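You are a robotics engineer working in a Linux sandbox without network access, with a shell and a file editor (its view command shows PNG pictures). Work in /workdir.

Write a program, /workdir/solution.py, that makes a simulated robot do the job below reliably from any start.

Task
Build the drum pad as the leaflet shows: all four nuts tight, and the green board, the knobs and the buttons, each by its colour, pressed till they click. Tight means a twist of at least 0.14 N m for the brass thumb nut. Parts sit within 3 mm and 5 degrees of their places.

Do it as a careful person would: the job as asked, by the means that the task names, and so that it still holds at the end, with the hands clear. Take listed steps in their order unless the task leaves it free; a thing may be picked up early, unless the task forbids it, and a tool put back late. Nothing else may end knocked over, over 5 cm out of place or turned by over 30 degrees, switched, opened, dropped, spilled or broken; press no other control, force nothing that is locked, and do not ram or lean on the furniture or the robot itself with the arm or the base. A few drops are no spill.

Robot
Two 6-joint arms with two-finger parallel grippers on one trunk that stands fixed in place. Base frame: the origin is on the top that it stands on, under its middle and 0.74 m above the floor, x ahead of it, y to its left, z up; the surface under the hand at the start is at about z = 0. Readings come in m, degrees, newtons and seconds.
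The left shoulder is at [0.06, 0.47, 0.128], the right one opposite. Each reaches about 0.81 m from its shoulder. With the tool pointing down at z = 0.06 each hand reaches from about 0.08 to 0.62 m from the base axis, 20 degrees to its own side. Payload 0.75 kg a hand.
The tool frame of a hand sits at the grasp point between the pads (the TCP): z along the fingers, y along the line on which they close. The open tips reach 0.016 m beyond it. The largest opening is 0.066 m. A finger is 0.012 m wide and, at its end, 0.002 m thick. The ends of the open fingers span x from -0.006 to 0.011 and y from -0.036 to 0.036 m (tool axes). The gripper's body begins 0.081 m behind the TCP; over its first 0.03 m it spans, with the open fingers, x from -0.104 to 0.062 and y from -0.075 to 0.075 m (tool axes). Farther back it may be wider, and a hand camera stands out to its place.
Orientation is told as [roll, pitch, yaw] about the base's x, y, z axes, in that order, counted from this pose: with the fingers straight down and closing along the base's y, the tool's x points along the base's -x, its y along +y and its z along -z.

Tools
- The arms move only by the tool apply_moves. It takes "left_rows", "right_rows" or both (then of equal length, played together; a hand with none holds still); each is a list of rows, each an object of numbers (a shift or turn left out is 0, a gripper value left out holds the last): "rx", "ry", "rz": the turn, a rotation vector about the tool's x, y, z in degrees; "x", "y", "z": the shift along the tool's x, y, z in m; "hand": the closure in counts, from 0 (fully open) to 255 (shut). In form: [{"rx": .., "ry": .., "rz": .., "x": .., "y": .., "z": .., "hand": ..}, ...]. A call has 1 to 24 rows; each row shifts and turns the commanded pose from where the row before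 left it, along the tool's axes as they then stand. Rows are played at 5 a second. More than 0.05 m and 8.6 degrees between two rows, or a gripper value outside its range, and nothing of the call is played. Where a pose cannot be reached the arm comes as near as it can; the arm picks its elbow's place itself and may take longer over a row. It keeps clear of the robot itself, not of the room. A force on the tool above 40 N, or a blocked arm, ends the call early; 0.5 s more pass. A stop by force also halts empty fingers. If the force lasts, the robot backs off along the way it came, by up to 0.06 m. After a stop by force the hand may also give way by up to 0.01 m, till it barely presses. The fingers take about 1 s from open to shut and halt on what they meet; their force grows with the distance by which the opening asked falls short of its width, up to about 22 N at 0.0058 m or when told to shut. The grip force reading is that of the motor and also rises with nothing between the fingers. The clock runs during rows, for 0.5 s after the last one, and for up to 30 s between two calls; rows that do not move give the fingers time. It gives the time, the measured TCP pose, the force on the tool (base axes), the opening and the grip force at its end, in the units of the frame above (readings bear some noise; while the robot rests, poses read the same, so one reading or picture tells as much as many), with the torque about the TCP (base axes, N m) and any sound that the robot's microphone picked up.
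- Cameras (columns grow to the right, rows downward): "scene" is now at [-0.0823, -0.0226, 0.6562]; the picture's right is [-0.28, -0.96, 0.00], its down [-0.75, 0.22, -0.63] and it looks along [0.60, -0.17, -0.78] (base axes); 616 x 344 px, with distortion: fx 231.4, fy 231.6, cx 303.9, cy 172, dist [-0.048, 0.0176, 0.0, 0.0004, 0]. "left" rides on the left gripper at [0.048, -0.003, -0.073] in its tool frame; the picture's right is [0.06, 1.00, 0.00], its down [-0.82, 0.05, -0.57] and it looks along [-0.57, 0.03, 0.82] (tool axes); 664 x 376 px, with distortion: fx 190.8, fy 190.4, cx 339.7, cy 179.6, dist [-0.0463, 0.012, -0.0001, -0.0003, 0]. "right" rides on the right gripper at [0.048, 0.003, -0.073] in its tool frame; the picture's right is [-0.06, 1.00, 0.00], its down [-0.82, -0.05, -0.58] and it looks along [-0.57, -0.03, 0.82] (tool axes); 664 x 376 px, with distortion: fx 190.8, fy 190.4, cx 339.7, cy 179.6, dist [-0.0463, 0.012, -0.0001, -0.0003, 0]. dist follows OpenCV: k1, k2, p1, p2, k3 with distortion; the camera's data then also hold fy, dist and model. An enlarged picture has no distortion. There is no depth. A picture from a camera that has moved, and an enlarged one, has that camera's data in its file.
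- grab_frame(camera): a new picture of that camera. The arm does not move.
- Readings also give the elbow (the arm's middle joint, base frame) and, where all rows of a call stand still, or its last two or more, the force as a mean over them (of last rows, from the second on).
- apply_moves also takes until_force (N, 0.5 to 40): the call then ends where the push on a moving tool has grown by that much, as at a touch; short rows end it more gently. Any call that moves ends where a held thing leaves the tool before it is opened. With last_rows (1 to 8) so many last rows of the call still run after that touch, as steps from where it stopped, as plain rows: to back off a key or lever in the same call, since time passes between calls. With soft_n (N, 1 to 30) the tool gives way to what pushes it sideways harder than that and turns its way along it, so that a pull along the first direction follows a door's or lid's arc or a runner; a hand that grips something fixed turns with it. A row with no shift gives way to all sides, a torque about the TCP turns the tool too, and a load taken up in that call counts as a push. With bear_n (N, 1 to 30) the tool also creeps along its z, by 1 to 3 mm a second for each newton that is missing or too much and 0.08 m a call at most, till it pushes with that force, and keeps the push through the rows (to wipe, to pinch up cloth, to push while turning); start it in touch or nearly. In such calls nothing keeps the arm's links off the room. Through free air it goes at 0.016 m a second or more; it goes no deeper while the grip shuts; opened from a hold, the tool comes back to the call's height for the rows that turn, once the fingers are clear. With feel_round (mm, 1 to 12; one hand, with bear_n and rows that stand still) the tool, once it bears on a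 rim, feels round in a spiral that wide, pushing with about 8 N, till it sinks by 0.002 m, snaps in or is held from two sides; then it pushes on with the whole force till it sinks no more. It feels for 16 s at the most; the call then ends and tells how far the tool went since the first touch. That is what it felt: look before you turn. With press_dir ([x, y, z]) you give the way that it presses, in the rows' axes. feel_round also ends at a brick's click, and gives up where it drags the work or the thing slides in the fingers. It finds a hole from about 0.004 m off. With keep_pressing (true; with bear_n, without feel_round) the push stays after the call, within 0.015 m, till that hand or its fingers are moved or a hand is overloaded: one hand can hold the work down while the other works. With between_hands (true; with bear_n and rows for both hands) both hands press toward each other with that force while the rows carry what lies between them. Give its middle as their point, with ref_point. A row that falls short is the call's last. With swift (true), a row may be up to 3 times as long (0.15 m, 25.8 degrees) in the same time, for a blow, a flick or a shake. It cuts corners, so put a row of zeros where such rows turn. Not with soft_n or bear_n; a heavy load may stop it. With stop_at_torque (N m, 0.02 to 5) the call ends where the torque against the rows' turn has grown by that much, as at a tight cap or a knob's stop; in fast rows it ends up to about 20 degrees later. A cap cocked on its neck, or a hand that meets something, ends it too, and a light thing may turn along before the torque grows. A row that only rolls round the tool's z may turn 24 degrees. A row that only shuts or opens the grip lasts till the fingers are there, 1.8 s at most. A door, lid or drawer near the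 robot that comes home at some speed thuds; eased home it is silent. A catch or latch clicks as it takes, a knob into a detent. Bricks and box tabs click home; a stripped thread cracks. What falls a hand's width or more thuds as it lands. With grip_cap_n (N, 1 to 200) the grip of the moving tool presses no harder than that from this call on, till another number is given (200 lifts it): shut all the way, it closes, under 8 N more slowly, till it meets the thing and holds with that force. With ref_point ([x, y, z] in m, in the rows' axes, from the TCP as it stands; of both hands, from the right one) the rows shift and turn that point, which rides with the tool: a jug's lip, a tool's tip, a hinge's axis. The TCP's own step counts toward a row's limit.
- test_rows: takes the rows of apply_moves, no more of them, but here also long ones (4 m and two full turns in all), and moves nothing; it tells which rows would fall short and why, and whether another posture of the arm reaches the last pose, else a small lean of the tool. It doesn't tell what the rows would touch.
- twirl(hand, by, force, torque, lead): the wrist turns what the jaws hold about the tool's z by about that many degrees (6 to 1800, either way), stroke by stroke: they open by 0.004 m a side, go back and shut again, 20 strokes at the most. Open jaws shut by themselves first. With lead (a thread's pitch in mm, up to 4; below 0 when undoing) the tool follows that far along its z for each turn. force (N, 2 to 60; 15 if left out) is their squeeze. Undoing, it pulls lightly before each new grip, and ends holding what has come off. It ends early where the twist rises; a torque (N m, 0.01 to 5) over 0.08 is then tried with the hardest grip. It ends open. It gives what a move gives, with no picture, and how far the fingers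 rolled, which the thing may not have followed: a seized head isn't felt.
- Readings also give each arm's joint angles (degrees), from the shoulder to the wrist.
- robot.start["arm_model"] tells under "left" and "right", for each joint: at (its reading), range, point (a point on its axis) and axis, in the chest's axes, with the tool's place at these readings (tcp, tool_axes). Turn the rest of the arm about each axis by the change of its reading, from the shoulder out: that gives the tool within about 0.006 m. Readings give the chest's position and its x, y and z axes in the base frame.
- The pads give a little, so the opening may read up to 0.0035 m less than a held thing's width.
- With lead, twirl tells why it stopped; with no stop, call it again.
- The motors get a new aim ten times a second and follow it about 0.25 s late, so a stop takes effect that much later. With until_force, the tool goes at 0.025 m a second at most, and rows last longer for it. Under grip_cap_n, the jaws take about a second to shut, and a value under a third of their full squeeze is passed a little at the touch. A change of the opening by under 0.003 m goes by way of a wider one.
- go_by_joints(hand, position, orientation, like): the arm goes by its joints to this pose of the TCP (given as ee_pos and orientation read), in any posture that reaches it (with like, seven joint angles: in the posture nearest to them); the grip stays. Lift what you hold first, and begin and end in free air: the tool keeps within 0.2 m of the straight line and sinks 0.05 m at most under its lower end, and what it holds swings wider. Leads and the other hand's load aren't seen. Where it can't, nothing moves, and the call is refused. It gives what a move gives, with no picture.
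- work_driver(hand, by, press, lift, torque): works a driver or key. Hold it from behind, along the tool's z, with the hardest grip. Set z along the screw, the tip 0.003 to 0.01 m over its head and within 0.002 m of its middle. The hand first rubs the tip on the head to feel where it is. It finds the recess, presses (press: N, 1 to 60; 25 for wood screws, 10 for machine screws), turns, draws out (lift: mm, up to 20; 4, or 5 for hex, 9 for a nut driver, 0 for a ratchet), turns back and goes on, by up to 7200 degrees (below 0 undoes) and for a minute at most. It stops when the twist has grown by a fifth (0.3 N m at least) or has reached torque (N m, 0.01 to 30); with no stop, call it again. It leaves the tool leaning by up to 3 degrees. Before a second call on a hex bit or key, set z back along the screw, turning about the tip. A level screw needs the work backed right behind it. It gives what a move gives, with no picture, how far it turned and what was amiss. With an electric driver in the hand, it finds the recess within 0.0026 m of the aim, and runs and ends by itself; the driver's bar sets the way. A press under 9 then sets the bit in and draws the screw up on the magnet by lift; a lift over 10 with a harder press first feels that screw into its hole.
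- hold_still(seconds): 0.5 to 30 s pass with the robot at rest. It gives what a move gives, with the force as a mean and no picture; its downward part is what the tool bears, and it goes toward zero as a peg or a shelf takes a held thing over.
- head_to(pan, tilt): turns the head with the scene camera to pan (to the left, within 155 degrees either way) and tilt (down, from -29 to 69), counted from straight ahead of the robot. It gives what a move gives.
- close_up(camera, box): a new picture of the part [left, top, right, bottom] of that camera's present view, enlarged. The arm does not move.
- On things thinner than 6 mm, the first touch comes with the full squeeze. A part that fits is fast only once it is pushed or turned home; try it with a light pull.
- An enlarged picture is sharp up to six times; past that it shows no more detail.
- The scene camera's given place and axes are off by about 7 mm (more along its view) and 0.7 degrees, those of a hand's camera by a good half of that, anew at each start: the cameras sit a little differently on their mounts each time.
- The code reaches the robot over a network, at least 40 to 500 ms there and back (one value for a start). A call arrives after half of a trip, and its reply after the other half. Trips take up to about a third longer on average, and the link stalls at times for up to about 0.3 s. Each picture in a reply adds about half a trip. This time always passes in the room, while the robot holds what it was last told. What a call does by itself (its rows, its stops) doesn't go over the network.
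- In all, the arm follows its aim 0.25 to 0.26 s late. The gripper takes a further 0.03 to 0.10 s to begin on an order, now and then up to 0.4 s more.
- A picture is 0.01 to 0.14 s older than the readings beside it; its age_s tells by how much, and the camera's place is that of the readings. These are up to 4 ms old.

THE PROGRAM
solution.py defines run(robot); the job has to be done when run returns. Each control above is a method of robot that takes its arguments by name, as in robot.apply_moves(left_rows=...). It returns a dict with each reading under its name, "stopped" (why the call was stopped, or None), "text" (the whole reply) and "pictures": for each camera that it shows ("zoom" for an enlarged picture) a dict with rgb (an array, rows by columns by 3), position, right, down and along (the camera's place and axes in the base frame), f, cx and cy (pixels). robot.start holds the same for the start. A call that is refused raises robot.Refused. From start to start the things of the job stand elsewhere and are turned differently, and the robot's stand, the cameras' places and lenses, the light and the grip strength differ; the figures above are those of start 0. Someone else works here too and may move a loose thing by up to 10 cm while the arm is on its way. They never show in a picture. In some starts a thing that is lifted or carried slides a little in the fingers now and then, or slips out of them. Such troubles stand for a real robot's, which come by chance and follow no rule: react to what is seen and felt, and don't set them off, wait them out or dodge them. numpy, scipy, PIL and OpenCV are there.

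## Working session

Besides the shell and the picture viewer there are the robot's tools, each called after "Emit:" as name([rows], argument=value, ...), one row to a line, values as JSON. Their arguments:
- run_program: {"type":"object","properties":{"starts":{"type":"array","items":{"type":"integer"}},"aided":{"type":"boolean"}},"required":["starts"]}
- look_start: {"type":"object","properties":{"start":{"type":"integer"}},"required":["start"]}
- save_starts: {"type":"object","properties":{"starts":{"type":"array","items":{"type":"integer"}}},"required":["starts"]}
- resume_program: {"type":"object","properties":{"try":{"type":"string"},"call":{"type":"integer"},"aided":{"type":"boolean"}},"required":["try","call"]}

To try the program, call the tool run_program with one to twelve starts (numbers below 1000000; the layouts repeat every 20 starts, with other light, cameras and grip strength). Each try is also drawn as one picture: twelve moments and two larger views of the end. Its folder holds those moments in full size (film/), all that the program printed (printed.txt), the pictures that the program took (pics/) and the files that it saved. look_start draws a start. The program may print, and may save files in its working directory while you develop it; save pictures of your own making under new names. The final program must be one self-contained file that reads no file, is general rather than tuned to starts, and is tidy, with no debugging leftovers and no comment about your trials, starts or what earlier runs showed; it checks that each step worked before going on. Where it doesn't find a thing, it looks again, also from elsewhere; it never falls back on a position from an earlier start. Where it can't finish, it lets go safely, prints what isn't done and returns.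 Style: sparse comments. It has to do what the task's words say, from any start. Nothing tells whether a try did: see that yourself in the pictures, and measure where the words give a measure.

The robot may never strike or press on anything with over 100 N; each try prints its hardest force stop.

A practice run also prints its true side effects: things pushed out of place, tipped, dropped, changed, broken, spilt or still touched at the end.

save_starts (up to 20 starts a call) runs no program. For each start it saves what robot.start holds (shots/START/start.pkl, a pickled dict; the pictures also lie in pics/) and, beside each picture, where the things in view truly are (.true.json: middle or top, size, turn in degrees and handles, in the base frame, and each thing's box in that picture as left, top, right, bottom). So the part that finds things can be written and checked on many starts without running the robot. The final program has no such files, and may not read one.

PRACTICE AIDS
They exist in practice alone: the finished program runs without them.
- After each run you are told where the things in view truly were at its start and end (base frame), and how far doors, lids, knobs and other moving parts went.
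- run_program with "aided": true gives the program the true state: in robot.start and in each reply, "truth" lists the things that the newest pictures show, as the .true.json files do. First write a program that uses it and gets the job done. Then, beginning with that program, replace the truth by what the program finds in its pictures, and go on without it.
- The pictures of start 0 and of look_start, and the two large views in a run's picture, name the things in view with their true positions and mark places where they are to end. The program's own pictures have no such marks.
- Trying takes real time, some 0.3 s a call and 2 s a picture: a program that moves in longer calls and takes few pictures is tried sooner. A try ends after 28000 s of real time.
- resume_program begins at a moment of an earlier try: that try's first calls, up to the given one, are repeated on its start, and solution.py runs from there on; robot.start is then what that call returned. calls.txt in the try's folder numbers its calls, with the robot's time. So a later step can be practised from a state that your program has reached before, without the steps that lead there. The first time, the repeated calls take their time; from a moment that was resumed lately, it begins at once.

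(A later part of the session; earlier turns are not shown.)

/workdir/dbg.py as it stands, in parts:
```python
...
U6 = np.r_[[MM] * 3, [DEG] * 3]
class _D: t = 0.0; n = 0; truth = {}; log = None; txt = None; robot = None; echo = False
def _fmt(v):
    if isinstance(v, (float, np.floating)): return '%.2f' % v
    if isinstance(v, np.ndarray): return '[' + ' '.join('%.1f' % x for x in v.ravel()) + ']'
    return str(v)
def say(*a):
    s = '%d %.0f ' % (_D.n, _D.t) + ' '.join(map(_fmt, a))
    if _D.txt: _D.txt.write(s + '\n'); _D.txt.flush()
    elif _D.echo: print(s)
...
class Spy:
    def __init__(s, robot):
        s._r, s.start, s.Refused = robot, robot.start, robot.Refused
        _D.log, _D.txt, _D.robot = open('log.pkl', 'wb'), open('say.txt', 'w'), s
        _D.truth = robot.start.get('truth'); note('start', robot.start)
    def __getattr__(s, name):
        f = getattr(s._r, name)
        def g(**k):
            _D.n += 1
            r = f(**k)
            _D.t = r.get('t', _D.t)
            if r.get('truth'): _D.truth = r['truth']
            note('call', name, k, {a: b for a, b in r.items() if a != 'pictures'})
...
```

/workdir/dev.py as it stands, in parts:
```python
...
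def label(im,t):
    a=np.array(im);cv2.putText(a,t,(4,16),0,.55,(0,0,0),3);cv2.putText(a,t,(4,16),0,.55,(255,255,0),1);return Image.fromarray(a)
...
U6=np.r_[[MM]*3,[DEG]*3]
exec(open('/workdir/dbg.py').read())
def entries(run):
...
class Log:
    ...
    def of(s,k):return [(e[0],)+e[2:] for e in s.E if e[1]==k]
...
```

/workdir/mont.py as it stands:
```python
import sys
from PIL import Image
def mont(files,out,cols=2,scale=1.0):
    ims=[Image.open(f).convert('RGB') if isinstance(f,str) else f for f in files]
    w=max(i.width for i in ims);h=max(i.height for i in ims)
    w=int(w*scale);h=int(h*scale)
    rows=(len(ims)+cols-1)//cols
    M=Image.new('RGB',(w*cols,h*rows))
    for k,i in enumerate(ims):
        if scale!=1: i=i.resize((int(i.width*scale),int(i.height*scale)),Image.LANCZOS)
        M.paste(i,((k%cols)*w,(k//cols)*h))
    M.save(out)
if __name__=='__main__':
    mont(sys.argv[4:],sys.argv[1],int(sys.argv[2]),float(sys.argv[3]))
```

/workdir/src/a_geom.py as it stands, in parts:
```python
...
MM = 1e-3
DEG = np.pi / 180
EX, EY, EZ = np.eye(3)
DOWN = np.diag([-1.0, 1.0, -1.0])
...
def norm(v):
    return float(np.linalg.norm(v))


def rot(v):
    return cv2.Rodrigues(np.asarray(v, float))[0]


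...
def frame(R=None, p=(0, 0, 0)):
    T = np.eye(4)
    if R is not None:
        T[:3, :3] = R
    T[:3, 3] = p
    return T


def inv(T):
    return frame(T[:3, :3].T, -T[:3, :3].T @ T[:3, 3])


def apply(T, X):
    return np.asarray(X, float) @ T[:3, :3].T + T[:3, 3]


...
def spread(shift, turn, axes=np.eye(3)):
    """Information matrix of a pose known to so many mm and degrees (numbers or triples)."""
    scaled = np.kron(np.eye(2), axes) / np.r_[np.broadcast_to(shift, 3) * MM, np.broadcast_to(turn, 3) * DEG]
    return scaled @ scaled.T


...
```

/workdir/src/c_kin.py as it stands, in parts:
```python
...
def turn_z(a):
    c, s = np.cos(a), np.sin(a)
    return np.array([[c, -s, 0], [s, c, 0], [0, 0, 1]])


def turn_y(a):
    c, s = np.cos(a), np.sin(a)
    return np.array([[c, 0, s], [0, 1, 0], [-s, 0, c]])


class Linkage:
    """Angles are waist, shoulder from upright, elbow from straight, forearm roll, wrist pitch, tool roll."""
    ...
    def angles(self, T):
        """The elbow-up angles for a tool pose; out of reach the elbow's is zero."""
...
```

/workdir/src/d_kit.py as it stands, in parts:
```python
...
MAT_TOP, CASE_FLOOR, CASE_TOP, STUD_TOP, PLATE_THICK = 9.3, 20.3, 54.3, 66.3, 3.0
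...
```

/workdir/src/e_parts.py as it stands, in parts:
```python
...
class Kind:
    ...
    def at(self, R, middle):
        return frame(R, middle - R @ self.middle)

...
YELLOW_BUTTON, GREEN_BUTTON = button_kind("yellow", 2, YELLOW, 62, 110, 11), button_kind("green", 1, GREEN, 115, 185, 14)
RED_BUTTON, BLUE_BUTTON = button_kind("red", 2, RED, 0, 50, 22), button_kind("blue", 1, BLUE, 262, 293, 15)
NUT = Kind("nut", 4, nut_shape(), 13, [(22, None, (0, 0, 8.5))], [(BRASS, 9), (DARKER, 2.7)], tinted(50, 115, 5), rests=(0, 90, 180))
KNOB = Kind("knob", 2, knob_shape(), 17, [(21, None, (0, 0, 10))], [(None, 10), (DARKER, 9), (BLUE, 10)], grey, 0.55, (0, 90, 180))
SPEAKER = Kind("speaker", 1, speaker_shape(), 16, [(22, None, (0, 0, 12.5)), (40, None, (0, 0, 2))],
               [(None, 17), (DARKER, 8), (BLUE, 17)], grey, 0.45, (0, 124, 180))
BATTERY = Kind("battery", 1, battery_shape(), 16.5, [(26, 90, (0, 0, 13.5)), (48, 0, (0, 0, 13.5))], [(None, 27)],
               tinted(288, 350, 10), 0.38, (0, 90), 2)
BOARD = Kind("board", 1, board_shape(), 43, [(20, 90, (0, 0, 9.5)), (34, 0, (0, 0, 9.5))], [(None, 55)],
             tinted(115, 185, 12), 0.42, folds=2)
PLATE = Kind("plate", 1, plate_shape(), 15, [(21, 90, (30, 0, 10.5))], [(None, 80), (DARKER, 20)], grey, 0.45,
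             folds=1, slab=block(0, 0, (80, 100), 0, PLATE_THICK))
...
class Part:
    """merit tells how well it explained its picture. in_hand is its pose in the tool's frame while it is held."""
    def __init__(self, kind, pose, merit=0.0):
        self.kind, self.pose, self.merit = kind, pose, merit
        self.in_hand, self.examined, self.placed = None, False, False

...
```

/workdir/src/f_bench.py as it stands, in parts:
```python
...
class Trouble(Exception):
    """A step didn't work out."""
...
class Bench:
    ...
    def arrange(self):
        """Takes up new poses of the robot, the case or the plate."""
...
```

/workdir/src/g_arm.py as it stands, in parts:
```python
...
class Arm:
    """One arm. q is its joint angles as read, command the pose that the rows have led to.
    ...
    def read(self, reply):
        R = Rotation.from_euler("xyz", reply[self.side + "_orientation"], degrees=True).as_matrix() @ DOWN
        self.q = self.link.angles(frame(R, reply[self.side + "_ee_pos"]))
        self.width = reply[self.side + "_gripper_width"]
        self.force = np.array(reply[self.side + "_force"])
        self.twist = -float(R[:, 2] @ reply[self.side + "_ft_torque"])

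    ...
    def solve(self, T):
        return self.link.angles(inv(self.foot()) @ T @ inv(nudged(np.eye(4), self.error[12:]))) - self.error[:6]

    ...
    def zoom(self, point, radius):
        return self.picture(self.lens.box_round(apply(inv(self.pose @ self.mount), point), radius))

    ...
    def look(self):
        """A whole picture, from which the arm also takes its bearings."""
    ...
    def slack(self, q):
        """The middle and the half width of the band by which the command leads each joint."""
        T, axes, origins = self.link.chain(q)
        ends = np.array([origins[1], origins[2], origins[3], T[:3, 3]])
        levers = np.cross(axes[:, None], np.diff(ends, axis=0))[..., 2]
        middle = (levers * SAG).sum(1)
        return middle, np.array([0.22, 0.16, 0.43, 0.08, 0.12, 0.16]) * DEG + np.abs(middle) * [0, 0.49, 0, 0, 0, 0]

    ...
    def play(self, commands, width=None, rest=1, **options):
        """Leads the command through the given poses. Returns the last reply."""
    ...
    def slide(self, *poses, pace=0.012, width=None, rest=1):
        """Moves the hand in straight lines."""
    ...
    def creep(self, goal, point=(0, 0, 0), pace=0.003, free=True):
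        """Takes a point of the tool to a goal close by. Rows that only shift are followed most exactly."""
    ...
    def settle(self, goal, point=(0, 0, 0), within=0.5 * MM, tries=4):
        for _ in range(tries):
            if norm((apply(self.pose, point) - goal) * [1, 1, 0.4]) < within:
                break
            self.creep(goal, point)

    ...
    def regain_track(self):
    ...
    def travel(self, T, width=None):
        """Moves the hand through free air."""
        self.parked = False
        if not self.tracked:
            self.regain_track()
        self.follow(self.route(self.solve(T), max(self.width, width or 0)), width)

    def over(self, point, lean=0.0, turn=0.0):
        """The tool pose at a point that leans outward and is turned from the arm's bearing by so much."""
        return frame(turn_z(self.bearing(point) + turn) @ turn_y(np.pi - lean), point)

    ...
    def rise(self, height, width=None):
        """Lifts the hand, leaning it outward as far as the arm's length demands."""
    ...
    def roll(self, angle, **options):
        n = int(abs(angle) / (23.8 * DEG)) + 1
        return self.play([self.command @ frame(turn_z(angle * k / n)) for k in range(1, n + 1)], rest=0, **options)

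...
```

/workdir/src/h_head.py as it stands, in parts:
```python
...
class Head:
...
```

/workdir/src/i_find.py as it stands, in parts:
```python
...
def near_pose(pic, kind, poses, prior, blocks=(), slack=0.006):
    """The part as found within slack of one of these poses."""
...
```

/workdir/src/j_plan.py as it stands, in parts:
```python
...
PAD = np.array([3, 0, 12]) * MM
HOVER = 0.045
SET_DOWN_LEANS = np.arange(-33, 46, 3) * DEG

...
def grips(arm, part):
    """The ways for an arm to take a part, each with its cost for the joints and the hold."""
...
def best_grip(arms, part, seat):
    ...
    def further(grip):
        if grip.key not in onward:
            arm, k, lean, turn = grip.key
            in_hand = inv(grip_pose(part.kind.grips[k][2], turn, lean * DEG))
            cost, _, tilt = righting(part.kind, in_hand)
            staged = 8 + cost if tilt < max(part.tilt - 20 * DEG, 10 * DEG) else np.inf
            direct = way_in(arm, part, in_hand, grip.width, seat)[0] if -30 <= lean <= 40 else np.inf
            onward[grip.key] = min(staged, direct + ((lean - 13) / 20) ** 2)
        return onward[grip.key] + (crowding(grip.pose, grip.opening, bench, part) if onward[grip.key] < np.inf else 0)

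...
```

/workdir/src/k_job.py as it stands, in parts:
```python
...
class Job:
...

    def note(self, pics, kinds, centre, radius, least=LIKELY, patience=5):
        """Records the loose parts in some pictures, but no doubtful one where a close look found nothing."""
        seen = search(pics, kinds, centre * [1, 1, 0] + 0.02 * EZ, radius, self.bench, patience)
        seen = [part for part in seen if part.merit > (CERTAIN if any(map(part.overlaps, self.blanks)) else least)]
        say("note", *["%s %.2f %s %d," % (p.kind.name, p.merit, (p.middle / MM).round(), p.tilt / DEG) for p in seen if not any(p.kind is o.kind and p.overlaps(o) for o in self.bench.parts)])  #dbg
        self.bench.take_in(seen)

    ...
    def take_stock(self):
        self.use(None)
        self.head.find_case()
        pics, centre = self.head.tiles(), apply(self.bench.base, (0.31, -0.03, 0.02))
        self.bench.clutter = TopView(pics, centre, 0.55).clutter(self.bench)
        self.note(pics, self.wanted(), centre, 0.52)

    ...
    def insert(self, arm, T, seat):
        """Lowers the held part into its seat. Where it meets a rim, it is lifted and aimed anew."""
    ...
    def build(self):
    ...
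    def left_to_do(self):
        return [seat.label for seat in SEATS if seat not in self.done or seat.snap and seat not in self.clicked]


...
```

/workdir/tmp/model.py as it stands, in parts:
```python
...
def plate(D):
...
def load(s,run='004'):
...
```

```bash
cd /workdir; tail -n +20 runs/013_start14/say.txt | cut -c1-200; awk '/^def run/,0' runs/013_start14/solution.py | head -30; cat runs/012_start14/say.txt | cut -c1-130 | grep -v creep | head -30; cat runs/012_start14/printed.txt | tail -20
```

```text
20 413 roll -100 [-59.8 -89.1 74.0] -86.19 lag -0.36 twist -0.082 20.20 11.50 [1.3 -1.3 0.8] [-65.0 -85.0 65.0] 139.00 -90.00
21 417    > apply_moves stopped in row 7 (right hand): the torque grew by the amount asked; the commanded pose is now the measured one
21 417 roll 150 [-71.8 -86.0 74.0] 41.38 lag 22.07 twist -0.073 19.00 11.70 [0.0 0.7 2.3] [-65.0 -85.0 64.0] 31.00 -90.00
22 419 roll 0 [-71.8 -86.1 74.0] 41.09 lag 22.37 twist -0.047 18.80 11.00 [0.8 1.9 0.8] [-65.0 -85.0 64.0] 31.00 -90.00
23 421 roll 0 [-70.3 -86.8 74.1] 40.71 lag 22.75 twist -0.078 30.70 0.10 [-0.9 -0.7 -0.5] [-65.0 -85.0 64.0] 31.00 -90.00
25 423 roll 0 [-67.4 -84.5 73.8] 40.76 lag 0.33 twist 0.085 30.80 0.20 [2.1 4.5 1.3] [-65.0 -85.0 64.0] 31.00 -90.00
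26 425 roll -30 [-67.2 -86.2 73.7] 11.47 lag -0.39 twist -0.054 30.70 0.00 [-1.1 -0.2 -0.4] [-65.0 -85.0 64.0] 31.00 -90.00
27 427 roll 2 [-67.2 -86.0 73.5] 12.60 lag 0.49 twist 0.076 20.40 25.10 [-0.5 0.2 -0.7] [-65.0 -85.0 64.0] 31.00 -90.00
28 429 roll 1 [-67.4 -86.0 73.5] 13.69 lag 0.40 twist 0.067 20.40 25.40 [0.1 0.0 -0.3] [-65.0 -85.0 64.0] 31.00 -90.00
29 430 roll 1 [-67.5 -86.0 73.5] 14.64 lag 0.44 twist 0.123 20.40 24.80 [-1.9 -1.1 -0.7] [-65.0 -85.0 64.0] 31.00 -90.00
30 432 roll 1 [-67.5 -86.0 73.5] 15.62 lag 0.46 twist 0.145 20.40 25.00 [3.5 7.0 3.9] [-65.0 -85.0 64.0] 30.00 -90.00
31 433 roll 2 [-67.6 -86.1 73.6] 17.58 lag 0.50 twist 0.166 20.40 25.00 [0.0 1.4 -0.4] [-65.0 -85.0 64.0] 30.00 -90.00
32 435 roll 2 [-67.7 -86.0 73.9] 19.61 lag 0.47 twist 0.102 20.40 25.20 [-3.1 -4.2 0.5] [-65.0 -85.0 64.0] 29.00 -90.00
33 436 roll 3 [-67.8 -86.0 73.9] 22.61 lag 0.47 twist 0.131 20.40 24.90 [0.4 0.1 0.7] [-65.0 -85.0 64.0] 29.00 -90.00
34 438 roll 4 [-68.0 -85.8 73.9] 26.65 lag 0.44 twist 0.153 20.40 24.80 [-0.3 -0.8 0.2] [-65.0 -85.0 64.0] 27.00 -90.00
35 440 roll 6 [-68.4 -85.8 73.6] 32.67 lag 0.42 twist 0.152 20.00 25.10 [-2.8 -2.6 -0.7] [-65.0 -85.0 64.0] 26.00 -90.00
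36 442 roll 0 [-65.9 -85.8 73.8] 32.86 lag 0.23 twist 0.066 31.00 0.00 [2.0 3.2 0.9] [-65.0 -85.0 64.0] 26.00 -90.00
def run(robot):
    A,tr=restore(robot,lambda Lg:218)
    import dev;Lg=dev.Log('012_start14');A.read(Lg.calls[18][2]);A.command=dict(Lg.of('move'))[18]['command']
    def roll(d,pre=None,step=23.9,rest=3,**k):
        n=int(abs(d)/step)+1
        rows=([{'hand':closure(pre)}] if pre is not None else [])+[{'rz':d/n}]*n+[{'x':0}]*rest
        r=A.call('apply_moves',right_rows=rows,**k);A.command=A.command@frame(turn_z(d*DEG))
        say('roll',d,A.pose[:3,3]/MM,A.q[5]/DEG,'lag %.2f'%((A.link.angles(A.command)-A.q)[5]/DEG),'twist %.3f'%A.twist,A.width/MM,r['right_grip_force'],A.force,*tr('nut')[0][:2],tr('plate')[0][1])
        return r['stopped']
    def again():
        q=A.link.angles(A.command);q[5]=A.q[5];T=A.link.pose(q);roll(0,.031)
        A.call("go_by_joints", hand=A.side, position=T[:3, 3].tolist(), orientation=Rotation.from_matrix(T[:3, :3] @ DOWN).as_euler("xyz", degrees=True).tolist());A.command=T;roll(0)
    if roll(320,0,grip_cap_n=12,stop_at_torque=.12):again()
    roll(-160-A.q[5]/DEG,.031)
    roll(60,0)
    for i in range(14):
        roll(8)
        if A.twist>.2:break
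    roll(4);roll(-3);roll(-100)
    if roll(150,stop_at_torque=.12):roll(0);again()
    else:roll(0,.031)
    roll(-30);roll(2,0,grip_cap_n=200)
    for a in(1,1,1,2,2,3,4,6):roll(a)
    roll(0,.031);A.zoom(np.array([-.065,-.085,.066]),.02)

_run=run
def run(robot):
    t0=_tm.time()
    try:_run(Spy(robot))
    finally:print("sim %.0f real %.0f cpu %.0f calls %d"%(_D.t,_tm.time()-t0,_tm.process_time(),_D.n))
1 311 roll 160 [-62.5 -85.5 82.0] lag 0.48 twist 0.071 20.80 12.90 [-4.0 -9.6 3.3] [-65.0 -85.0 69.0] -82.00 0 [0.062, 0.075]
2 316 roll -160 [-61.3 -83.2 80.9] lag -0.54 twist -0.107 28.80 0.10 [-1.4 -2.2 0.0] [-65.0 -85.0 69.0] -82.00 0 [0.062, 0.075]
4 322 roll 160 [-62.3 -83.0 79.5] lag 0.70 twist 0.073 20.80 11.50 [0.2 0.8 1.7] [-65.0 -85.0 68.0] -48.00 0 [0.062, 0.075]
5 326 roll -160 [-62.2 -83.7 79.5] lag -0.36 twist -0.044 28.80 0.00 [-2.4 -3.7 -0.2] [-65.0 -85.0 68.0] -48.00 0 [0.062, 0.075]
7 333 roll 160 [-62.5 -83.2 77.8] lag 0.35 twist 0.083 20.80 11.70 [0.0 0.2 -0.4] [-65.0 -85.0 68.0] -17.00 0 [0.061, 0.074]
8 337 roll -160 [-62.4 -83.6 78.4] lag -0.22 twist -0.074 28.80 0.10 [0.6 2.3 0.9] [-65.0 -85.0 68.0] -17.00 0 [0.061, 0.074]
10 344 roll 160 [-62.0 -80.5 76.3] lag 0.39 twist 0.097 20.50 10.30 [0.9 1.8 -0.7] [-65.0 -85.0 67.0] 28.00 0 [0.06, 0.073]
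11 348 roll -160 [-63.7 -84.6 76.1] lag -0.29 twist -0.066 28.60 0.10 [-1.2 -2.6 0.7] [-65.0 -85.0 67.0] 27.00 0 [0.06, 0.073]
13 354 roll 160 [-62.7 -84.3 74.8] lag 0.10 twist 0.064 20.60 11.50 [3.7 6.3 0.0] [-65.0 -85.0 66.0] 70.00 0 [0.06, 0.073]
14 359 roll -160 [-62.7 -86.0 75.0] lag -0.46 twist -0.145 28.70 0.00 [0.9 3.0 0.0] [-65.0 -85.0 66.0] 70.00 0 [0.06, 0.073]
16 365 roll 160 [-62.6 -84.6 74.1] lag 0.66 twist 0.112 21.40 12.10 [1.7 2.5 0.0] [-65.0 -85.0 65.0] 114.00 0 [0.059, 0.072]
17 369 roll -160 [-62.9 -87.2 74.3] lag -0.23 twist -0.065 29.30 0.10 [0.0 0.5 -1.9] [-65.0 -85.0 65.0] 114.00 0 [0.059, 0.072]
19 376 roll 160 [-62.7 -85.2 73.9] lag 0.40 twist 0.119 20.90 11.50 [2.4 5.6 0.6] [-65.0 -85.0 65.0] 161.00 0 [0.058, 0.071]
20 380 roll -160 [-62.1 -89.7 74.2] lag -0.06 twist -0.070 28.90 0.00 [-0.4 0.0 -0.1] [-65.0 -85.0 65.0] 176.00 0 [0.058, 0.071]
22 386    > apply_moves stopped in row 17 (right hand): the held thing left the tool; the commanded pose is now the measured one
22 386 roll 160 [-77.6 -77.5 75.1] lag 3.21 twist -0.096 0.00 19.50 [1.2 2.9 1.3] [-65.0 -87.0 64.0] 49.00 0 [0.058, 0.071]
23 391 roll -160 [-53.4 -93.5 75.9] lag 2.64 twist -0.118 27.60 0.00 [2.3 -12.2 0.0] [-63.0 -61.0 64.0] 44.00 0 [0.058, 0.071]
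25 398 roll 160 [-65.9 -84.2 69.5] lag 3.88 twist 0.048 0.00 0.20 [-0.4 -2.4 2.3] [-63.0 -61.0 64.0] 44.00 0 [0.058, 0.071]
26 402 roll -160 [-47.8 -94.9 69.4] lag 2.95 twist -0.159 27.60 0.10 [4.0 -5.7 0.9] [-63.0 -61.0 64.0] 43.00 0 [0.058, 0.071]
28 409 roll 160 [-81.9 -76.8 64.7] lag 3.90 twist 0.055 0.00 0.00 [-8.5 -7.4 3.5] [-63.0 -61.0 64.0] 43.00 0 [0.058, 0.071]
29 414 roll -160 [-39.5 -95.7 64.7] lag 2.64 twist -0.108 27.70 0.10 [4.7 -5.1 1.2] [-63.0 -59.0 64.0] 44.00 0 [0.058, 0.071]
31 421 roll 160 [-83.8 -71.5 60.1] lag 3.82 twist 0.142 0.00 19.40 [-12.3 -6.7 3.3] [-63.0 -59.0 64.0] 44.00 0 [0.058, 0.071]
32 426 roll -160 [-41.4 -90.4 60.8] lag 2.90 twist -0.164 28.10 0.10 [3.0 -4.7 2.7] [-58.0 -52.0 64.0] 43.00 0 [0.058, 0.071]
34 430 roll 0 [-92.2 -64.8 60.3] lag 3.53 twist 0.080 26.80 0.10 [-13.0 -5.6 8.0] [-58.0 -52.0 64.0] 57.00 0 [0.058, 0.071]
35 432 roll 1 [-79.2 -69.4 59.6] lag 3.69 twist 0.143 0.00 0.00 [-7.9 -4.2 7.5] [-58.0 -52.0 64.0] 57.00 0 [0.058, 0.071]
36 434 roll 2 [-79.3 -69.3 59.5] lag 3.83 twist 0.143 0.00 0.00 [-6.9 -4.8 8.7] [-58.0 -52.0 64.0] 57.00 0 [0.058, 0.071]
37 436 roll 3 [-79.2 -69.2 59.5] lag 3.61 twist 0.111 0.00 0.10 [-8.2 -4.7 7.5] [-58.0 -52.0 64.0] 57.00 0 [0.058, 0.071]
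38 437 roll 5 [-79.3 -69.1 59.4] lag 3.79 twist 0.122 0.00 0.00 [-7.7 -4.2 9.2] [-58.0 -52.0 64.0] 57.00 0 [0.058, 0.071]
39 439 roll 8 [-76.8 -70.3 58.2] lag 3.74 twist 0.133 0.10 2.10 [-4.8 0.1 7.7] [-58.0 -52.0 64.0] 57.00 0 [0.058, 0.071]
40 440 roll 12 [-77.2 -70.0 58.1] lag 3.79 twist 0.134 0.20 2.10 [-4.9 -1.3 6.6] [-58.0 -52.0 64.0] 57.00 0 [0.058, 0.071]
sim 486 real 649 cpu 1 calls 67
```

```bash
cd /workdir; cat > src/j_wrench.py <<'EOF'


# ---------------------------------------------------------------- turning a thumb nut

TIGHT, SWING, NUT_GAP = 0.14, 158 * DEG, 0.031
NUT_SEATED = (CASE_TOP + PLATE_THICK) * MM


class Wrench:
    """Runs a nut down its stud and tightens it. drags are the twists read while it runs freely."""

    def __init__(self, arm, nut, stud):
        self.arm, self.nut, self.stud = arm, nut, stud * [1, 1, 0]
        self.drags = [0.1]

    @property
    def gap(self):
        return self.nut.pose[2, 3] - NUT_SEATED

    def tips(self):
        return self.stud + EZ * (NUT_SEATED + max(2.4 * MM, self.gap))

    def pose(self, height):
        """The most upright pose in reach, wound back for a stroke."""
        for lean in np.arange(16) * DEG:
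            T = self.arm.over(self.tips() + EZ * (height + 0.007), lean) @ frame(turn_z(-150 * DEG), -0.009 * EZ)
            if self.arm.solve(T)[2] > 20 * DEG:
                return T
        raise Trouble("the nut is out of reach")

    def measure(self):
        arm, nut = self.arm, self.nut
        arm.look()
        pic = arm.zoom(nut.middle, 0.02)
        seen = near_pose(pic, NUT, [frame(None, self.stud + EZ * nut.pose[2, 3])], spread((0.3, 0.3, 2), 1))
        say("nut", seen.merit, (seen.pose[:3, 3] - self.stud) / MM, seen.tilt / DEG, versus(seen, pic))  #dbg
        if seen.merit < 0.3 or norm(seen.pose[:2, 3] - self.stud[:2]) > 0.004:
            raise Trouble("the nut isn't on its stud")
        nut.pose = frame(None, seen.pose[:3, 3])

    def take(self, off_axis, squeeze):
        arm = self.arm
        arm.settle(self.nut.pose[:3, 3] * [1, 1, 0] + EZ * (self.tips()[2] + 0.007), (off_axis, 0, 0.009), 0.7 * MM, 3)
        arm.play([], 0, grip_cap_n=squeeze)
        if abs(arm.width - 0.021) > 0.002:
            raise Trouble("the fingers missed the nut")

    def turn(self, angle, limit):
        """Returns the twist beyond the drag."""
        arm = self.arm
        stopped = arm.roll(angle, stop_at_torque=limit)["stopped"]
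        say("  turn", angle / DEG, "twist %.3f" % arm.twist, arm.width / MM, apply(inv(arm.pose), self.nut.middle) / MM, arm.q[5] / DEG, nut_truth(self.stud))  #dbg
        if arm.width < 0.017:
            raise Trouble("the fingers slid off the nut")
        return limit if stopped else arm.twist - np.median(self.drags)

    def wind_back(self, to):
        arm = self.arm
        arm.play([], NUT_GAP, grip_cap_n=200)
        if not arm.tracked:
            arm.regain_track()
        arm.roll(to - arm.q[5])

    def stroke(self):
        """One swing of the wrist, in short steps once the nut nears the plate. Tells whether it has met it."""
        if self.gap > 2.2 * MM:
            self.take(0, 12)
            if self.gap > 4 * MM:
                self.arm.creep(self.arm.pose[:3, 3] - EZ * MM, free=False)
            steps = [SWING - self.arm.q[5]]
        else:
            self.take(MM, 200)
            steps = [2 * SWING / 7] * 7
        for angle in steps:
            if self.turn(angle, 0.12 if len(steps) == 1 else 0.3) > 0.06:
                return True
            self.drags.append(self.arm.twist)
        return False

    def tug(self):
        """Turns till the fingers slip. They take the nut off-centre, as it then walks across them."""
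        self.take(4.5 * MM, 200)
        return [self.turn(14 * DEG, 0.4) for _ in range(3)]

    def tighten(self):
        arm = self.arm
        arm.travel(self.pose(0.03), NUT_GAP + 0.004)
        self.measure()
        arm.slide(self.pose(0.014), self.pose(0.002), pace=0.008, rest=2)
        twists = []
        for _ in range(24):
            if twists and max(twists[-3:]) > 0.05:
                twists += self.tug()
            else:
                twists = [0.06] * self.stroke()
            self.wind_back(-SWING)
            self.measure()
            if len(twists) > 6 and (np.mean(sorted(twists)[-4:]) > TIGHT + 0.03 or len(twists) > 18):
                break
        arm.rise(0.03)
        say("twists", np.array(twists) * 100, np.median(self.drags))  #dbg
        if len(twists) < 7 or np.mean(sorted(twists)[-3:]) < TIGHT or self.gap > 2 * MM:
            raise Trouble("the nut isn't tight")
EOF
python3 - <<'EOF'
import re
p='/workdir/src/j_plan.py';s=open(p).read()
s=s.replace("HOVER = 0.045\n","HOVER, DETOUR = 0.045, 8\n").replace("staged = 8 + cost","staged = DETOUR + cost");open(p,'w').write(s)
p='/workdir/src/e_parts.py';s=open(p).read()
s=s.replace("self.in_hand, self.examined, self.placed = None, False, False","self.in_hand, self.examined, self.placed, self.failures = None, False, False, 0");open(p,'w').write(s)
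p='/workdir/src/k_job.py';s=open(p).read()
s=s.replace("def note(self","def record(self").replace("self.note(","self.record(");open(p,'w').write(s)
EOF
python3 - <<'EOF'
import sys;sys.path.insert(0,'/workdir')
from dev import *
L=Log('010_start14')
for n in list(L.calls)[-30:-24]:
    c=L.calls[n];print(n,c[0],[t['name'] for t in c[2].get('truth') or []])
print(L.calls[list(L.calls)[-2]][2].get('truth'))
print(L.start['truth'])
EOF
cat runs/010_start14/printed.txt | tail -5; tail -3 runs/010_start14/calls.txt | cut -c1-200
```

```text
198 close_up ['block battery', 'small loudspeaker', 'top plate', 'encoder board', 'brass thumb nut', 'brass thumb nut', 'brass thumb nut', 'brass thumb nut', 'yellow arcade button', 'green arcade button', 'yellow arcade button', 'red arcade button', 'blue arcade button', 'red arcade button', 'encoder knob', 'encoder knob']
199 apply_moves ['block battery', 'small loudspeaker', 'top plate', 'encoder board', 'brass thumb nut', 'brass thumb nut', 'brass thumb nut', 'brass thumb nut', 'yellow arcade button', 'green arcade button', 'yellow arcade button', 'red arcade button', 'blue arcade button', 'red arcade button', 'encoder knob', 'encoder knob']
200 apply_moves ['block battery', 'small loudspeaker', 'top plate', 'encoder board', 'brass thumb nut', 'brass thumb nut', 'brass thumb nut', 'brass thumb nut', 'yellow arcade button', 'green arcade button', 'yellow arcade button', 'red arcade button', 'blue arcade button', 'red arcade button', 'encoder knob', 'encoder knob']
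201 apply_moves ['block battery', 'small loudspeaker', 'top plate', 'encoder board', 'brass thumb nut', 'brass thumb nut', 'brass thumb nut', 'brass thumb nut', 'yellow arcade button', 'green arcade button', 'yellow arcade button', 'red arcade button', 'blue arcade button', 'red arcade button', 'encoder knob', 'encoder knob']
202 apply_moves ['block battery', 'small loudspeaker', 'top plate', 'encoder board', 'brass thumb nut', 'brass thumb nut', 'brass thumb nut', 'brass thumb nut', 'yellow arcade button', 'green arcade button', 'yellow arcade button', 'red arcade button', 'blue arcade button', 'red arcade button', 'encoder knob', 'encoder knob']
203 close_up ['block battery', 'small loudspeaker', 'top plate', 'encoder board', 'brass thumb nut', 'brass thumb nut', 'brass thumb nut', 'brass thumb nut', 'yellow arcade button', 'green arcade button', 'yellow arcade button', 'red arcade button', 'blue arcade button', 'red arcade button', 'encoder knob', 'encoder knob']
[{'name': 'block battery', 'centre': [0.31, 0.012, 0.029], 'size': [0.048, 0.026, 0.016], 'yaw': -90.0, 'tilt': 0, 'foot_top_z': [0.021, 0.038]}, {'name': 'small loudspeaker', 'centre': [0.422, -0.25, 0.017], 'size': [0.04, 0.04, 0.016], 'yaw': -82.0, 'tilt': 0, 'foot_top_z': [0.009, 0.025]}, {'name': 'top plate', 'centre': [0.341, 0.05, 0.063], 'size': [0.2, 0.16, 0.016], 'yaw': -90.0, 'tilt': 0, 'foot_top_z': [0.055, 0.071]}, {'name': 'encoder board', 'centre': [0.376, 0.05, 0.049], 'size': [0.132, 0.032, 0.043], 'yaw': 91.0, 'tilt': 0, 'foot_top_z': [0.027, 0.07]}, {'name': 'brass thumb nut', 'centre': [0.146, 0.179, 0.007], 'size': [0.022, 0.022, 0.013], 'yaw': -96.0, 'tilt': 0, 'foot_top_z': [0.0, 0.013]}, {'name': 'brass thumb nut', 'centre': [0.211, 0.032, 0.016], 'size': [0.022, 0.022, 0.013], 'yaw':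 -70.0, 'tilt': 0, 'foot_top_z': [0.009, 0.022]}, {'name': 'brass thumb nut', 'centre': [0.138, -0.08, 0.007], 'size': [0.022, 0.022, 0.013], 'yaw': -4.0, 'tilt': 0, 'foot_top_z': [0.0, 0.013]}, {'name': 'brass thumb nut', 'centre': [0.275, -0.035, 0.067], 'size': [0.022, 0.022, 0.013], 'yaw': 28.0, 'tilt': 0, 'foot_top_z': [0.06, 0.073]}, {'name': 'yellow arcade button', 'centre': [0.21, -0.23, 0.023], 'size': [0.029, 0.029, 0.028], 'yaw': 110.0, 'tilt': 0, 'foot_top_z': [0.009, 0.037]}, {'name': 'green arcade button', 'centre': [0.336, 0.05, 0.056], 'size': [0.029, 0.029, 0.028], 'yaw': -20.0, 'tilt': 0, 'foot_top_z': [0.042, 0.07]}, {'name': 'yellow arcade button', 'centre': [0.272, -0.265, 0.023], 'size': [0.029, 0.029, 0.028], 'yaw': 171.0, 'tilt': 0, 'foot_top_z': [0.009, 0.037]}, {'name': 'red arcade button', 'centre': [0.267, -0.169, 0.023], 'size': [0.029, 0.029, 0.028], 'yaw': -101.0, 'tilt': 0, 'foot_top_z': [0.009, 0.037]}, {'name': 'blue arcade button', 'centre': [0.111, -0.225, 0.014], 'size': [0.029, 0.029, 0.028], 'yaw': 177.0, 'tilt': 0, 'foot_top_z': [0.0, 0.028]}, {'name': 'red arcade button', 'centre': [0.229, -0.083, 0.023], 'size': [0.029, 0.029, 0.028], 'yaw': 169.0, 'tilt': 0, 'foot_top_z': [0.009, 0.037]}, {'name': 'encoder knob', 'centre': [0.376, -0.002, 0.068], 'size': [0.021, 0.021, 0.017], 'yaw': -22.0, 'tilt': 0, 'foot_top_z': [0.06, 0.077]}, {'name': 'encoder knob', 'centre': [0.313, -0.169, 0.018], 'size': [0.021, 0.021, 0.017], 'yaw': 106.0, 'tilt': 0, 'foot_top_z': [0.009, 0.026]}]
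[{'name': 'block battery', 'centre': [0.364, -0.132, 0.017], 'size': [0.048, 0.026, 0.016], 'yaw': -172.0, 'tilt': 0, 'foot_top_z': [0.009, 0.026]}, {'name': 'small loudspeaker', 'centre': [0.347, -0.26, 0.017], 'size': [0.04, 0.04, 0.016], 'yaw': -85.0, 'tilt': 0, 'foot_top_z': [0.009, 0.025]}, {'name': 'top plate', 'centre': [0.34, 0.282, 0.029], 'size': [0.2, 0.16, 0.016], 'yaw': -90.0, 'tilt': 0, 'foot_top_z': [0.021, 0.037]}, {'name': 'encoder board', 'centre': [0.491, -0.134, 0.038], 'size': [0.132, 0.032, 0.043], 'yaw': 86.0, 'tilt': 0, 'foot_top_z': [0.016, 0.059]}, {'name': 'brass thumb nut', 'centre': [0.146, 0.179, 0.007], 'size': [0.022, 0.022, 0.013], 'yaw': -96.0, 'tilt': 0, 'foot_top_z': [0.0, 0.013]}, {'name': 'brass thumb nut', 'centre': [0.211, 0.032, 0.016], 'size': [0.022, 0.022, 0.013], 'yaw': -70.0, 'tilt': 0, 'foot_top_z': [0.009, 0.022]}, {'name': 'brass thumb nut', 'centre': [0.138, -0.08, 0.007], 'size': [0.022, 0.022, 0.013], 'yaw': -4.0, 'tilt': 0, 'foot_top_z': [0.0, 0.013]}, {'name': 'brass thumb nut', 'centre': [0.174, -0.031, 0.016], 'size': [0.022, 0.022, 0.013], 'yaw': 79.0, 'tilt': 0, 'foot_top_z': [0.009, 0.022]}, {'name': 'yellow arcade button', 'centre': [0.21, -0.23, 0.023], 'size': [0.029, 0.029, 0.028], 'yaw': 110.0, 'tilt': 0, 'foot_top_z': [0.009, 0.037]}, {'name': 'green arcade button', 'centre': [0.289, -0.096, 0.023], 'size': [0.029, 0.029, 0.028], 'yaw': -26.0, 'tilt': 0, 'foot_top_z': [0.009, 0.037]}, {'name': 'yellow arcade button', 'centre': [0.272, -0.265, 0.023], 'size': [0.029, 0.029, 0.028], 'yaw': 171.0, 'tilt': 0, 'foot_top_z': [0.009, 0.037]}, {'name': 'red arcade button', 'centre': [0.267, -0.169, 0.023], 'size': [0.029, 0.029, 0.028], 'yaw': -101.0, 'tilt': 0, 'foot_top_z': [0.009, 0.037]}, {'name': 'blue arcade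 button', 'centre': [0.111, -0.225, 0.014], 'size': [0.029, 0.029, 0.028], 'yaw': 177.0, 'tilt': 0, 'foot_top_z': [0.0, 0.028]}, {'name': 'red arcade button', 'centre': [0.229, -0.083, 0.023], 'size': [0.029, 0.029, 0.028], 'yaw': 169.0, 'tilt': 0, 'foot_top_z': [0.009, 0.037]}, {'name': 'encoder knob', 'centre': [0.37, -0.08, 0.018], 'size': [0.021, 0.021, 0.017], 'yaw': -33.0, 'tilt': 0, 'foot_top_z': [0.009, 0.026]}, {'name': 'encoder knob', 'centre': [0.313, -0.169, 0.018], 'size': [0.021, 0.021, 0.017], 'yaw': 106.0, 'tilt': 0, 'foot_top_z': [0.009, 0.026]}]
sim 492 real 815 cpu 6 calls 227
225 489.5 s apply_moves
226 491.7 s apply_moves
227 491.9 s close_up
```

```bash
cd /workdir; python3 - <<'EOF'
p='/workdir/dbg.py';s=open(p).read()
s=s.replace("class _D: t = 0.0;","class _D: c = None; back = None; t = 0.0;")
s=s.replace("""        _D.truth = robot.start.get('truth'); note('start', robot.start)
""","""        _D.truth = robot.start.get('truth')
        if robot.start.get('t', 1) > 0:
            path = open('/workdir/tmp/resume%s' % _os.getcwd().split('start')[-1].split('_')[0]).read()
            _D.back = open(path, 'rb'); s.start, _D.n, _D.t = _pk.load(_D.back)
        note('start', s.start)
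        pl = [t['centre'] for t in s.start.get('truth') or [] if t['name'] == 'top plate']
        if pl: _D.c = np.array([pl[0][0], pl[0][1] - .232, 0])
""")
s+='''
_NAMES = {'block battery': BATTERY, 'small loudspeaker': SPEAKER, 'top plate': PLATE, 'encoder board': BOARD, 'brass thumb nut': NUT, 'yellow arcade button': YELLOW_BUTTON,
          'green arcade button': GREEN_BUTTON, 'red arcade button': RED_BUTTON, 'blue arcade button': BLUE_BUTTON, 'encoder knob': KNOB}
def _near(kind, p):
    ts = [t for t in _D.truth or [] if _NAMES.get(t['name']) is kind]
    return min(ts, key=lambda t: norm(t['centre'] - _D.c - p)) if ts and _D.c is not None else None
def versus(part, pic):
    note('part', dict(kind=part.kind.name, pose=part.pose, pic=pic.n))
    t = _near(part.kind, part.middle)
    return '' if t is None else 'ERR%s tilt %d/%d foot %.0f' % (_fmt((part.middle - t['centre'] + _D.c) / MM), part.tilt / DEG, t['tilt'], t['foot_top_z'][0] / MM)
def nut_truth(stud):
    t = _near(NUT, stud + EZ * .066)
    return '' if t is None else 'TRUE%s yaw %d tilt %d' % (_fmt((t['centre'] - _D.c) / MM), t['yaw'], t['tilt'])
def _table():
    g = {k: v for k, v in globals().items() if isinstance(v, (type, Kind))}
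    g.update({'seat%d' % k: v for k, v in enumerate(SEATS)}); g['robot'] = _D.robot
    return g
def checkpoint(job, label):
    say('=====', label)
    if not _D.log: return
    ids = {id(v): k for k, v in _table().items()}
    for part in job.bench.parts + job.blanks + list(job.filled.values()): part.patch = part.rivals = None
    if job.head.whole: job.head.whole._lab = None
    class P(_pk.Pickler):
        def persistent_id(s, o): return ids.get(id(o))
    with open('check_%d.pkl' % _D.n, 'wb') as f:
        _pk.dump((_D.robot.start, _D.n, _D.t), f); P(f).dump(job)
    if _os.path.exists('/workdir/tmp/until') and label.startswith(open('/workdir/tmp/until').read().strip()): raise _D.robot.Refused('until')
def resumed(job, robot):
    if not _D.back: return job
    class U(_pk.Unpickler):
        def persistent_load(s, k): return _table()[k]
    old = U(_D.back).load()
    for new, was in zip([job, job.bench, job.head] + job.arms, [old, old.bench, old.head] + old.arms):
        for k, v in new.__dict__.items(): was.__dict__.setdefault(k, v)
    return old
def _guard(f):
    def g(*a, **k):
        try: return f(*a, **k)
        except (Trouble, _D.robot.Refused): raise
        except Exception:
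            import traceback; say('CRASH', traceback.format_exc()); raise Trouble('crash')
    return g
Job.fill, Job.recover = _guard(Job.fill), _guard(Job.recover)
'''
open(p,'w').write(s)
EOF
cat > tmp/res.py <<'EOF'
"""python3 tmp/res.py RUN CALL"""
import sys,glob
run,n=sys.argv[1],int(sys.argv[2])
n=max(k for k in (int(f.split('check_')[1][:-4]) for f in glob.glob(f'/workdir/runs/{run}/check_*.pkl')) if k<=n)
open('/workdir/tmp/resume'+run.split('start')[1],'w').write(f'/workdir/runs/{run}/check_{n}.pkl');print(run,n)
EOF
cat > tmp/mock.py <<'EOF'
"""Flow test: ideal kinematics, perception stubbed."""
import sys;sys.path.insert(0,'/workdir')
import dev;from dev import *
import time
L=Log(sys.argv[1]);dev._D.echo=True
n,T,c=L.of('truth')[0]
class Mock:
    class Refused(Exception):pass
    def __init__(s):
        s.start=L.start;s.link={k:Linkage(L.start,k) for k in('left','right')};s.cmd={k:l.first_pose for k,l in s.link.items()};s.w={k:.066 for k in s.cmd};s.turned=0;s.t=0;s.heard=''
    def reply(s):
        r={'stopped':None,'text':s.heard,'t':s.t};s.heard='';dev._D.t=s.t;dev._D.n+=1
        for k,l in s.link.items():
            q=l.angles(s.cmd[k]);P=l.pose(q-arms[k].slack(q)[0])
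            r[k+'_ee_pos']=P[:3,3];r[k+'_orientation']=Rotation.from_matrix(P[:3,:3]@DOWN).as_euler('xyz',degrees=True);r[k+'_gripper_width']=s.w[k];r[k+'_force']=[0,0,0]
            r[k+'_ft_torque']=-P[:3,2]*(.1+np.clip((s.turned-2150)*.0032,0,.2))
        return r
    def apply_moves(s,left_rows=None,right_rows=None,**o):
        k='left' if left_rows else 'right';rows=left_rows or right_rows;assert 1<=len(rows)<=24
        for r in rows:
            assert all(type(v) is float for v in r.values()),r
            d=[r.get(a,0) for a in('x','y','z','rx','ry','rz')]
            assert norm(d[:3])<=.05 and (norm(d[3:])<=8.6 or norm(d[:5])==0 and abs(d[5])<=24),d
            s.cmd[k]=s.cmd[k]@frame(rot(np.array(d[3:])*DEG),d[:3]);s.t+=.2
            if s.w[k]<.022 and norm(d[:5])==0:s.turned+=d[5]
            if 'hand' in r:
                w=.066*(1-r['hand']/255);A=arms[k];s.t+=.5
                near=[p for p in job.bench.parts if norm(apply(p.pose,p.kind.grips[0][2])-apply(A.pose,PAD))<.012]
                s.w[k]=max(w,near[0].kind.grips[0][0]-.001) if near else w
        s.t+=.7
        return s.reply()
    def go_by_joints(s,hand,position,orientation):
        s.cmd[hand]=frame(Rotation.from_euler('xyz',orientation,degrees=True).as_matrix()@DOWN,position);return s.reply()
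R=Mock();dev._D.robot=R;job=Job(R);arms={a.side:a for a in job.arms}
class Pic:n=0;sure=True
def find_kit(s):s.whole=Pic();s.bench.base=frame(None,-c);s.bench.arrange()
Head.find_kit=find_kit;Head.find_plate=lambda s,p,h=None:p;Head.find_case=lambda s:None
def take_stock(s):
    if not s.bench.parts:s.bench.parts=[Part(k,k.at(turn_z((t['yaw']+90)*DEG)@turn_y(t['tilt']*DEG*(not k.folds)),np.array(t['centre'])-c)) for t in T for k in[dev._NAMES.get(t['name'])] if k]
Job.take_stock=take_stock
Arm.look=lambda s:Pic();Arm.zoom=lambda s,*a:Pic()
def cal(s):s.calibrated=True
Arm.calibrate=cal
def examine(s,arm,part):part.examined=True;R.turned=0;return True
Job.examine=examine
dev.near_pose=lambda pic,kind,poses,*a,**k:Part(kind,frame(None,np.r_[poses[0][:2,3],max(57.4,62.2-R.turned/450)*MM]) if kind is NUT and R.turned>50 else poses[0],.7)
press=Arm.press
def p2(s,*a):R.heard='heard: snap';return press(s,*a)
Arm.press=p2
job.build();print(job.left_to_do(),R.t,time.process_time())
EOF
python3 tmp/mock.py 009_start18 > tmp/mock.txt 2>&1; grep -E "=====|TROUBLE|CRASH|Error|File|grip|way" tmp/mock.txt | head -90; tail -3 tmp/mock.txt
```

```text
0 0 ===== green board 0
4 4 grip board 2.58 ('right', 0, 10, np.float64(1.5707963267948966), np.float64(0.2), 0.012) [26.4 39.1 76.6 10.3 60.2 -68.4]
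5 9 grip board 0.60 ('right', 0, 10, np.float64(1.5707963267948966), np.float64(0.2), 0.012) [26.4 39.1 76.6 10.3 60.2 -68.4]
10 18 way in 0.13 [53.9 52.4 49.0 6.0 70.8 -37.7]
20 35 ===== placed green board
28 49 ===== loudspeaker 0
28 49 grip speaker 2.08 ('right', 0, 20, np.float64(0.0), np.float64(0.3), 0.012) [53.6 62.9 35.9 -15.1 67.4 48.6]
29 52 grip speaker 1.10 ('right', 0, 20, np.float64(0.0), np.float64(0.3), 0.012) [53.6 62.9 35.9 -15.1 67.4 48.6]
34 62 way in 0.09 [61.9 45.6 64.6 6.8 51.5 -19.6]
44 83 ===== placed loudspeaker
44 83 ===== battery 0
44 83 grip battery 1.38 ('right', 0, 10, np.float64(4.71238898038469), np.float64(0.1), 0.012) [39.3 51.7 54.9 8.0 66.8 -50.4]
45 86 grip battery 0.39 ('right', 0, 10, np.float64(4.71238898038469), np.float64(0.1), 0.012) [39.3 51.7 54.9 8.0 66.8 -50.4]
50 95 way in 0.11 [58.1 39.8 72.2 5.6 60.2 -34.3]
60 115 ===== placed battery
60 115 ===== top plate 0
60 115 grip plate 2.52 ('left', 0, 10, np.float64(4.71238898038469), np.float64(0.1), 0.012) [-33.4 23.5 100.4 -10.7 51.1 63.0]
62 124 grip plate 0.57 ('left', 0, 10, np.float64(4.71238898038469), np.float64(0.1), 0.012) [-33.4 23.5 100.4 -10.7 51.1 63.0]
67 133 way in 0.13 [-54.5 50.7 47.9 -5.8 73.7 36.8]
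88 172 ===== placed top plate
88 172 ===== back left nut 0
88 172 grip nut 2.01 ('left', 0, 15, np.float64(-0.0), np.float64(0.0), 0.012) [-84.2 20.6 111.2 0.0 33.2 -0.0]
89 177 grip nut 0.06 ('left', 0, 15, np.float64(-0.0), np.float64(0.0), 0.012) [-84.2 20.6 111.2 0.0 33.2 -0.0]
94 186 way in 0.00 [-48.2 36.2 72.4 0.3 57.3 -1.2]
105 206 ===== placed back left nut
111 220 TROUBLE the fingers missed the nut
111 220 ===== back left nut 1
113 224 ===== placed back left nut
119 235 TROUBLE the fingers missed the nut
119 235 ===== back left nut 2
121 238 ===== placed back left nut
127 249 TROUBLE the fingers missed the nut
127 249 ===== back left nut 3
129 252 ===== placed back left nut
135 263 TROUBLE the fingers missed the nut
135 263 ===== back left nut 4
137 266 ===== placed back left nut
143 277 TROUBLE the fingers missed the nut
143 277 ===== back left nut 5
145 281 ===== placed back left nut
151 291 TROUBLE the fingers missed the nut
151 291 ===== back left nut 6
153 295 ===== placed back left nut
159 305 TROUBLE the fingers missed the nut
159 305 TROUBLE the fingers missed the nut
back left nut: the fingers missed the nut
['back left nut', 'front left nut', 'front right nut', 'back right nut', 'left yellow button', 'middle green button', 'right yellow button', 'left red button', 'middle blue button', 'right red button', 'left knob', 'right knob'] 312.39999999999395 4.755006697
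```

```bash
cd /workdir; grep -n -B16 -A8 "placed back left nut" tmp/mock.txt | head -40
```

```text
101-91 181   creep [-0.9 -3.7 3.5] miss [-2.1 -5.1 3.7]
102-92 182   creep [2.1 5.1 -3.7] miss [2.2 3.2 3.6]
103-93 184 closed 21.00 [2.2 3.2 3.6 0.8 0.1 0.1]
104-94 186 hold 0.70 0.70 [0.0 0.0 0.0 -0.0 -0.0 -0.0] [0.9 0.0 16.3] 21.00 
105-94 186 way in 0.00 [-48.2 36.2 72.4 0.3 57.3 -1.2]
106-96 190 hold 0.70 0.70 [0.0 0.0 0.0 -0.0 0.0 -0.0] [0.9 0.0 16.3] 21.00 
107-98 194   creep [3.0 -0.8 5.6] miss [4.9 -0.3 4.7]
108-99 195   creep [-4.9 0.3 -4.7] miss [-4.2 -0.5 6.3]
109-100 197   creep [4.2 0.5 -6.3] miss [1.6 3.4 -10.6]
110-101 199   creep [-1.6 -3.4 10.6] miss [1.7 -3.7 8.6]
111-101 199 aimed [1.7 -3.7 14.3 0.8 0.7 -0.1] 
112-102 201   creep [-1.7 3.7 -12.5] miss [-0.4 3.5 1.9]
113-102 201   at [-0.4 3.5 3.7] 1.85 [0.0 0.0 0.0]
114-103 203   creep [0.4 -3.5 -5.2] miss [-3.9 2.2 -8.0]
115-103 203   at [-3.9 2.2 -9.5] -1.50 [0.0 0.0 0.0]
116-105 206 seated 0.70 [0.0 0.0 0.0 0.0 0.0 0.0] 
117:105 206 ===== placed back left nut
118-106 212 nut 0.70 [0.0 0.0 60.8] 0.00 
119-108 216   creep [0.4 -2.9 6.8] miss [-0.9 -4.7 4.3]
120-109 217   creep [0.9 4.7 -4.3] miss [1.6 4.0 6.6]
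121-110 219   creep [-1.6 -4.0 -6.6] miss [-1.3 -4.4 -6.6]
122-111 220 TROUBLE the fingers missed the nut
123-back left nut: the fingers missed the nut
124-111 220 ===== back left nut 1
125:113 224 ===== placed back left nut
126-114 226 nut 0.70 [0.0 0.0 60.8] 0.00 
127-116 230   creep [2.9 -0.7 6.8] miss [4.9 0.5 4.2]
128-117 232   creep [-4.9 -0.5 -4.2] miss [-4.2 -1.2 6.6]
129-118 233   creep [4.2 1.2 -6.6] miss [2.3 3.4 -7.5]
130-119 235 TROUBLE the fingers missed the nut
131-back left nut: the fingers missed the nut
132-119 235 ===== back left nut 2
133:121 238 ===== placed back left nut
134-122 240 nut 0.70 [0.0 0.0 60.8] 0.00 
135-124 244   creep [-0.1 -3.3 6.8] miss [-1.1 -4.8 4.3]
136-125 245   creep [1.1 4.8 -4.3] miss [1.6 4.0 6.5]
137-126 247   creep [-1.6 -4.0 -6.5] miss [-1.9 -3.8 -7.8]
138-127 249 TROUBLE the fingers missed the nut
139-back left nut: the fingers missed the nut
140-127 249 ===== back left nut 3
```

```bash
cd /workdir; python3 - <<'EOF'
p='/workdir/tmp/mock.py';s=open(p).read()
s=s.replace("q=l.angles(s.cmd[k]);P=l.pose(q-arms[k].slack(q)[0])","P=l.pose(s.step(k))")
s=s.replace("    def reply(s):","    def step(s,k):\n        q=s.link[k].angles(s.cmd[k]);m,h=arms[k].slack(q);m,h=arms[k].slack(q-m);s.q[k]=np.clip(s.q.get(k,q),q-m-h,q-m+h);return s.q[k]\n    def reply(s):")
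s=s.replace("s.turned=0;s.t=0;","s.turned=0;s.t=0;s.q={};").replace("d[:3]);s.t+=.2","d[:3]);s.t+=.2;s.step(k)")
s=s.replace("if s.w[k]<.022 and","if .018<s.w[k]<.022 and not arms[k].held and")
open(p,'w').write(s)
EOF
(python3 tmp/mock.py 009_start16 > tmp/mock2.txt 2>&1 &) ; python3 tmp/mock.py 009_start18 > tmp/mock.txt 2>&1; grep -E "=====|TROUBLE|CRASH|Error|File|way d|twists" tmp/mock.txt | grep -v placed| head -70; tail -n 3 tmp/mock.txt; sleep 5;  grep -E "TROUBLE|CRASH|Error|File|way d|twists" tmp/mock2.txt | head -20; tail -n 1 tmp/mock2.txt
```

```text
0 0 ===== green board 0
21 37 ===== loudspeaker 0
33 63 ===== battery 0
45 87 ===== top plate 0
60 121 ===== back left nut 0
138 256 twists [6.0 20.0 20.0 20.0 20.0 20.0 20.0] 0.10
138 256 ===== front left nut 0
216 391 twists [6.0 20.0 20.0 20.0 20.0 20.0 20.0] 0.10
216 391 ===== front right nut 0
296 534 twists [6.0 20.0 20.0 20.0 20.0 20.0 20.0] 0.10
296 534 ===== back right nut 0
374 671 twists [6.0 20.0 20.0 20.0 20.0 20.0 20.0] 0.10
374 671 ===== left yellow button 0
380 686 way down 2.89 45.00 78.88 [74.9 -300.1 34.3] [25.6 15.6 129.9 0.0 -10.4 -0.0]
403 734 ===== middle green button 0
421 767 ===== right yellow button 0
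439 800 ===== left red button 0
445 814 way down 2.78 45.00 78.89 [44.8 -300.1 34.2] [27.6 11.8 135.3 -0.0 -12.1 0.0]
468 861 ===== middle blue button 0
474 875 way down 2.63 45.00 79.02 [44.9 -300.1 34.4] [27.6 11.7 135.3 0.0 -12.1 -0.0]
497 922 ===== right red button 0
515 955 ===== left knob 0
533 992 ===== right knob 0
549 1025   creep [-0.0 -0.0 -3.0] miss [0.0 -0.0 -0.0]
550 1026   press 1.16 [35.9 -52.1 79.8] [0.0 0.0 0.0]
[] 1031.6000000000647 20.831005584
138 255 twists [6.0 20.0 20.0 20.0 20.0 20.0 20.0] 0.10
149 278   creep [0.0 -0.0 -3.4] miss [-0.0 0.0 0.1]
```

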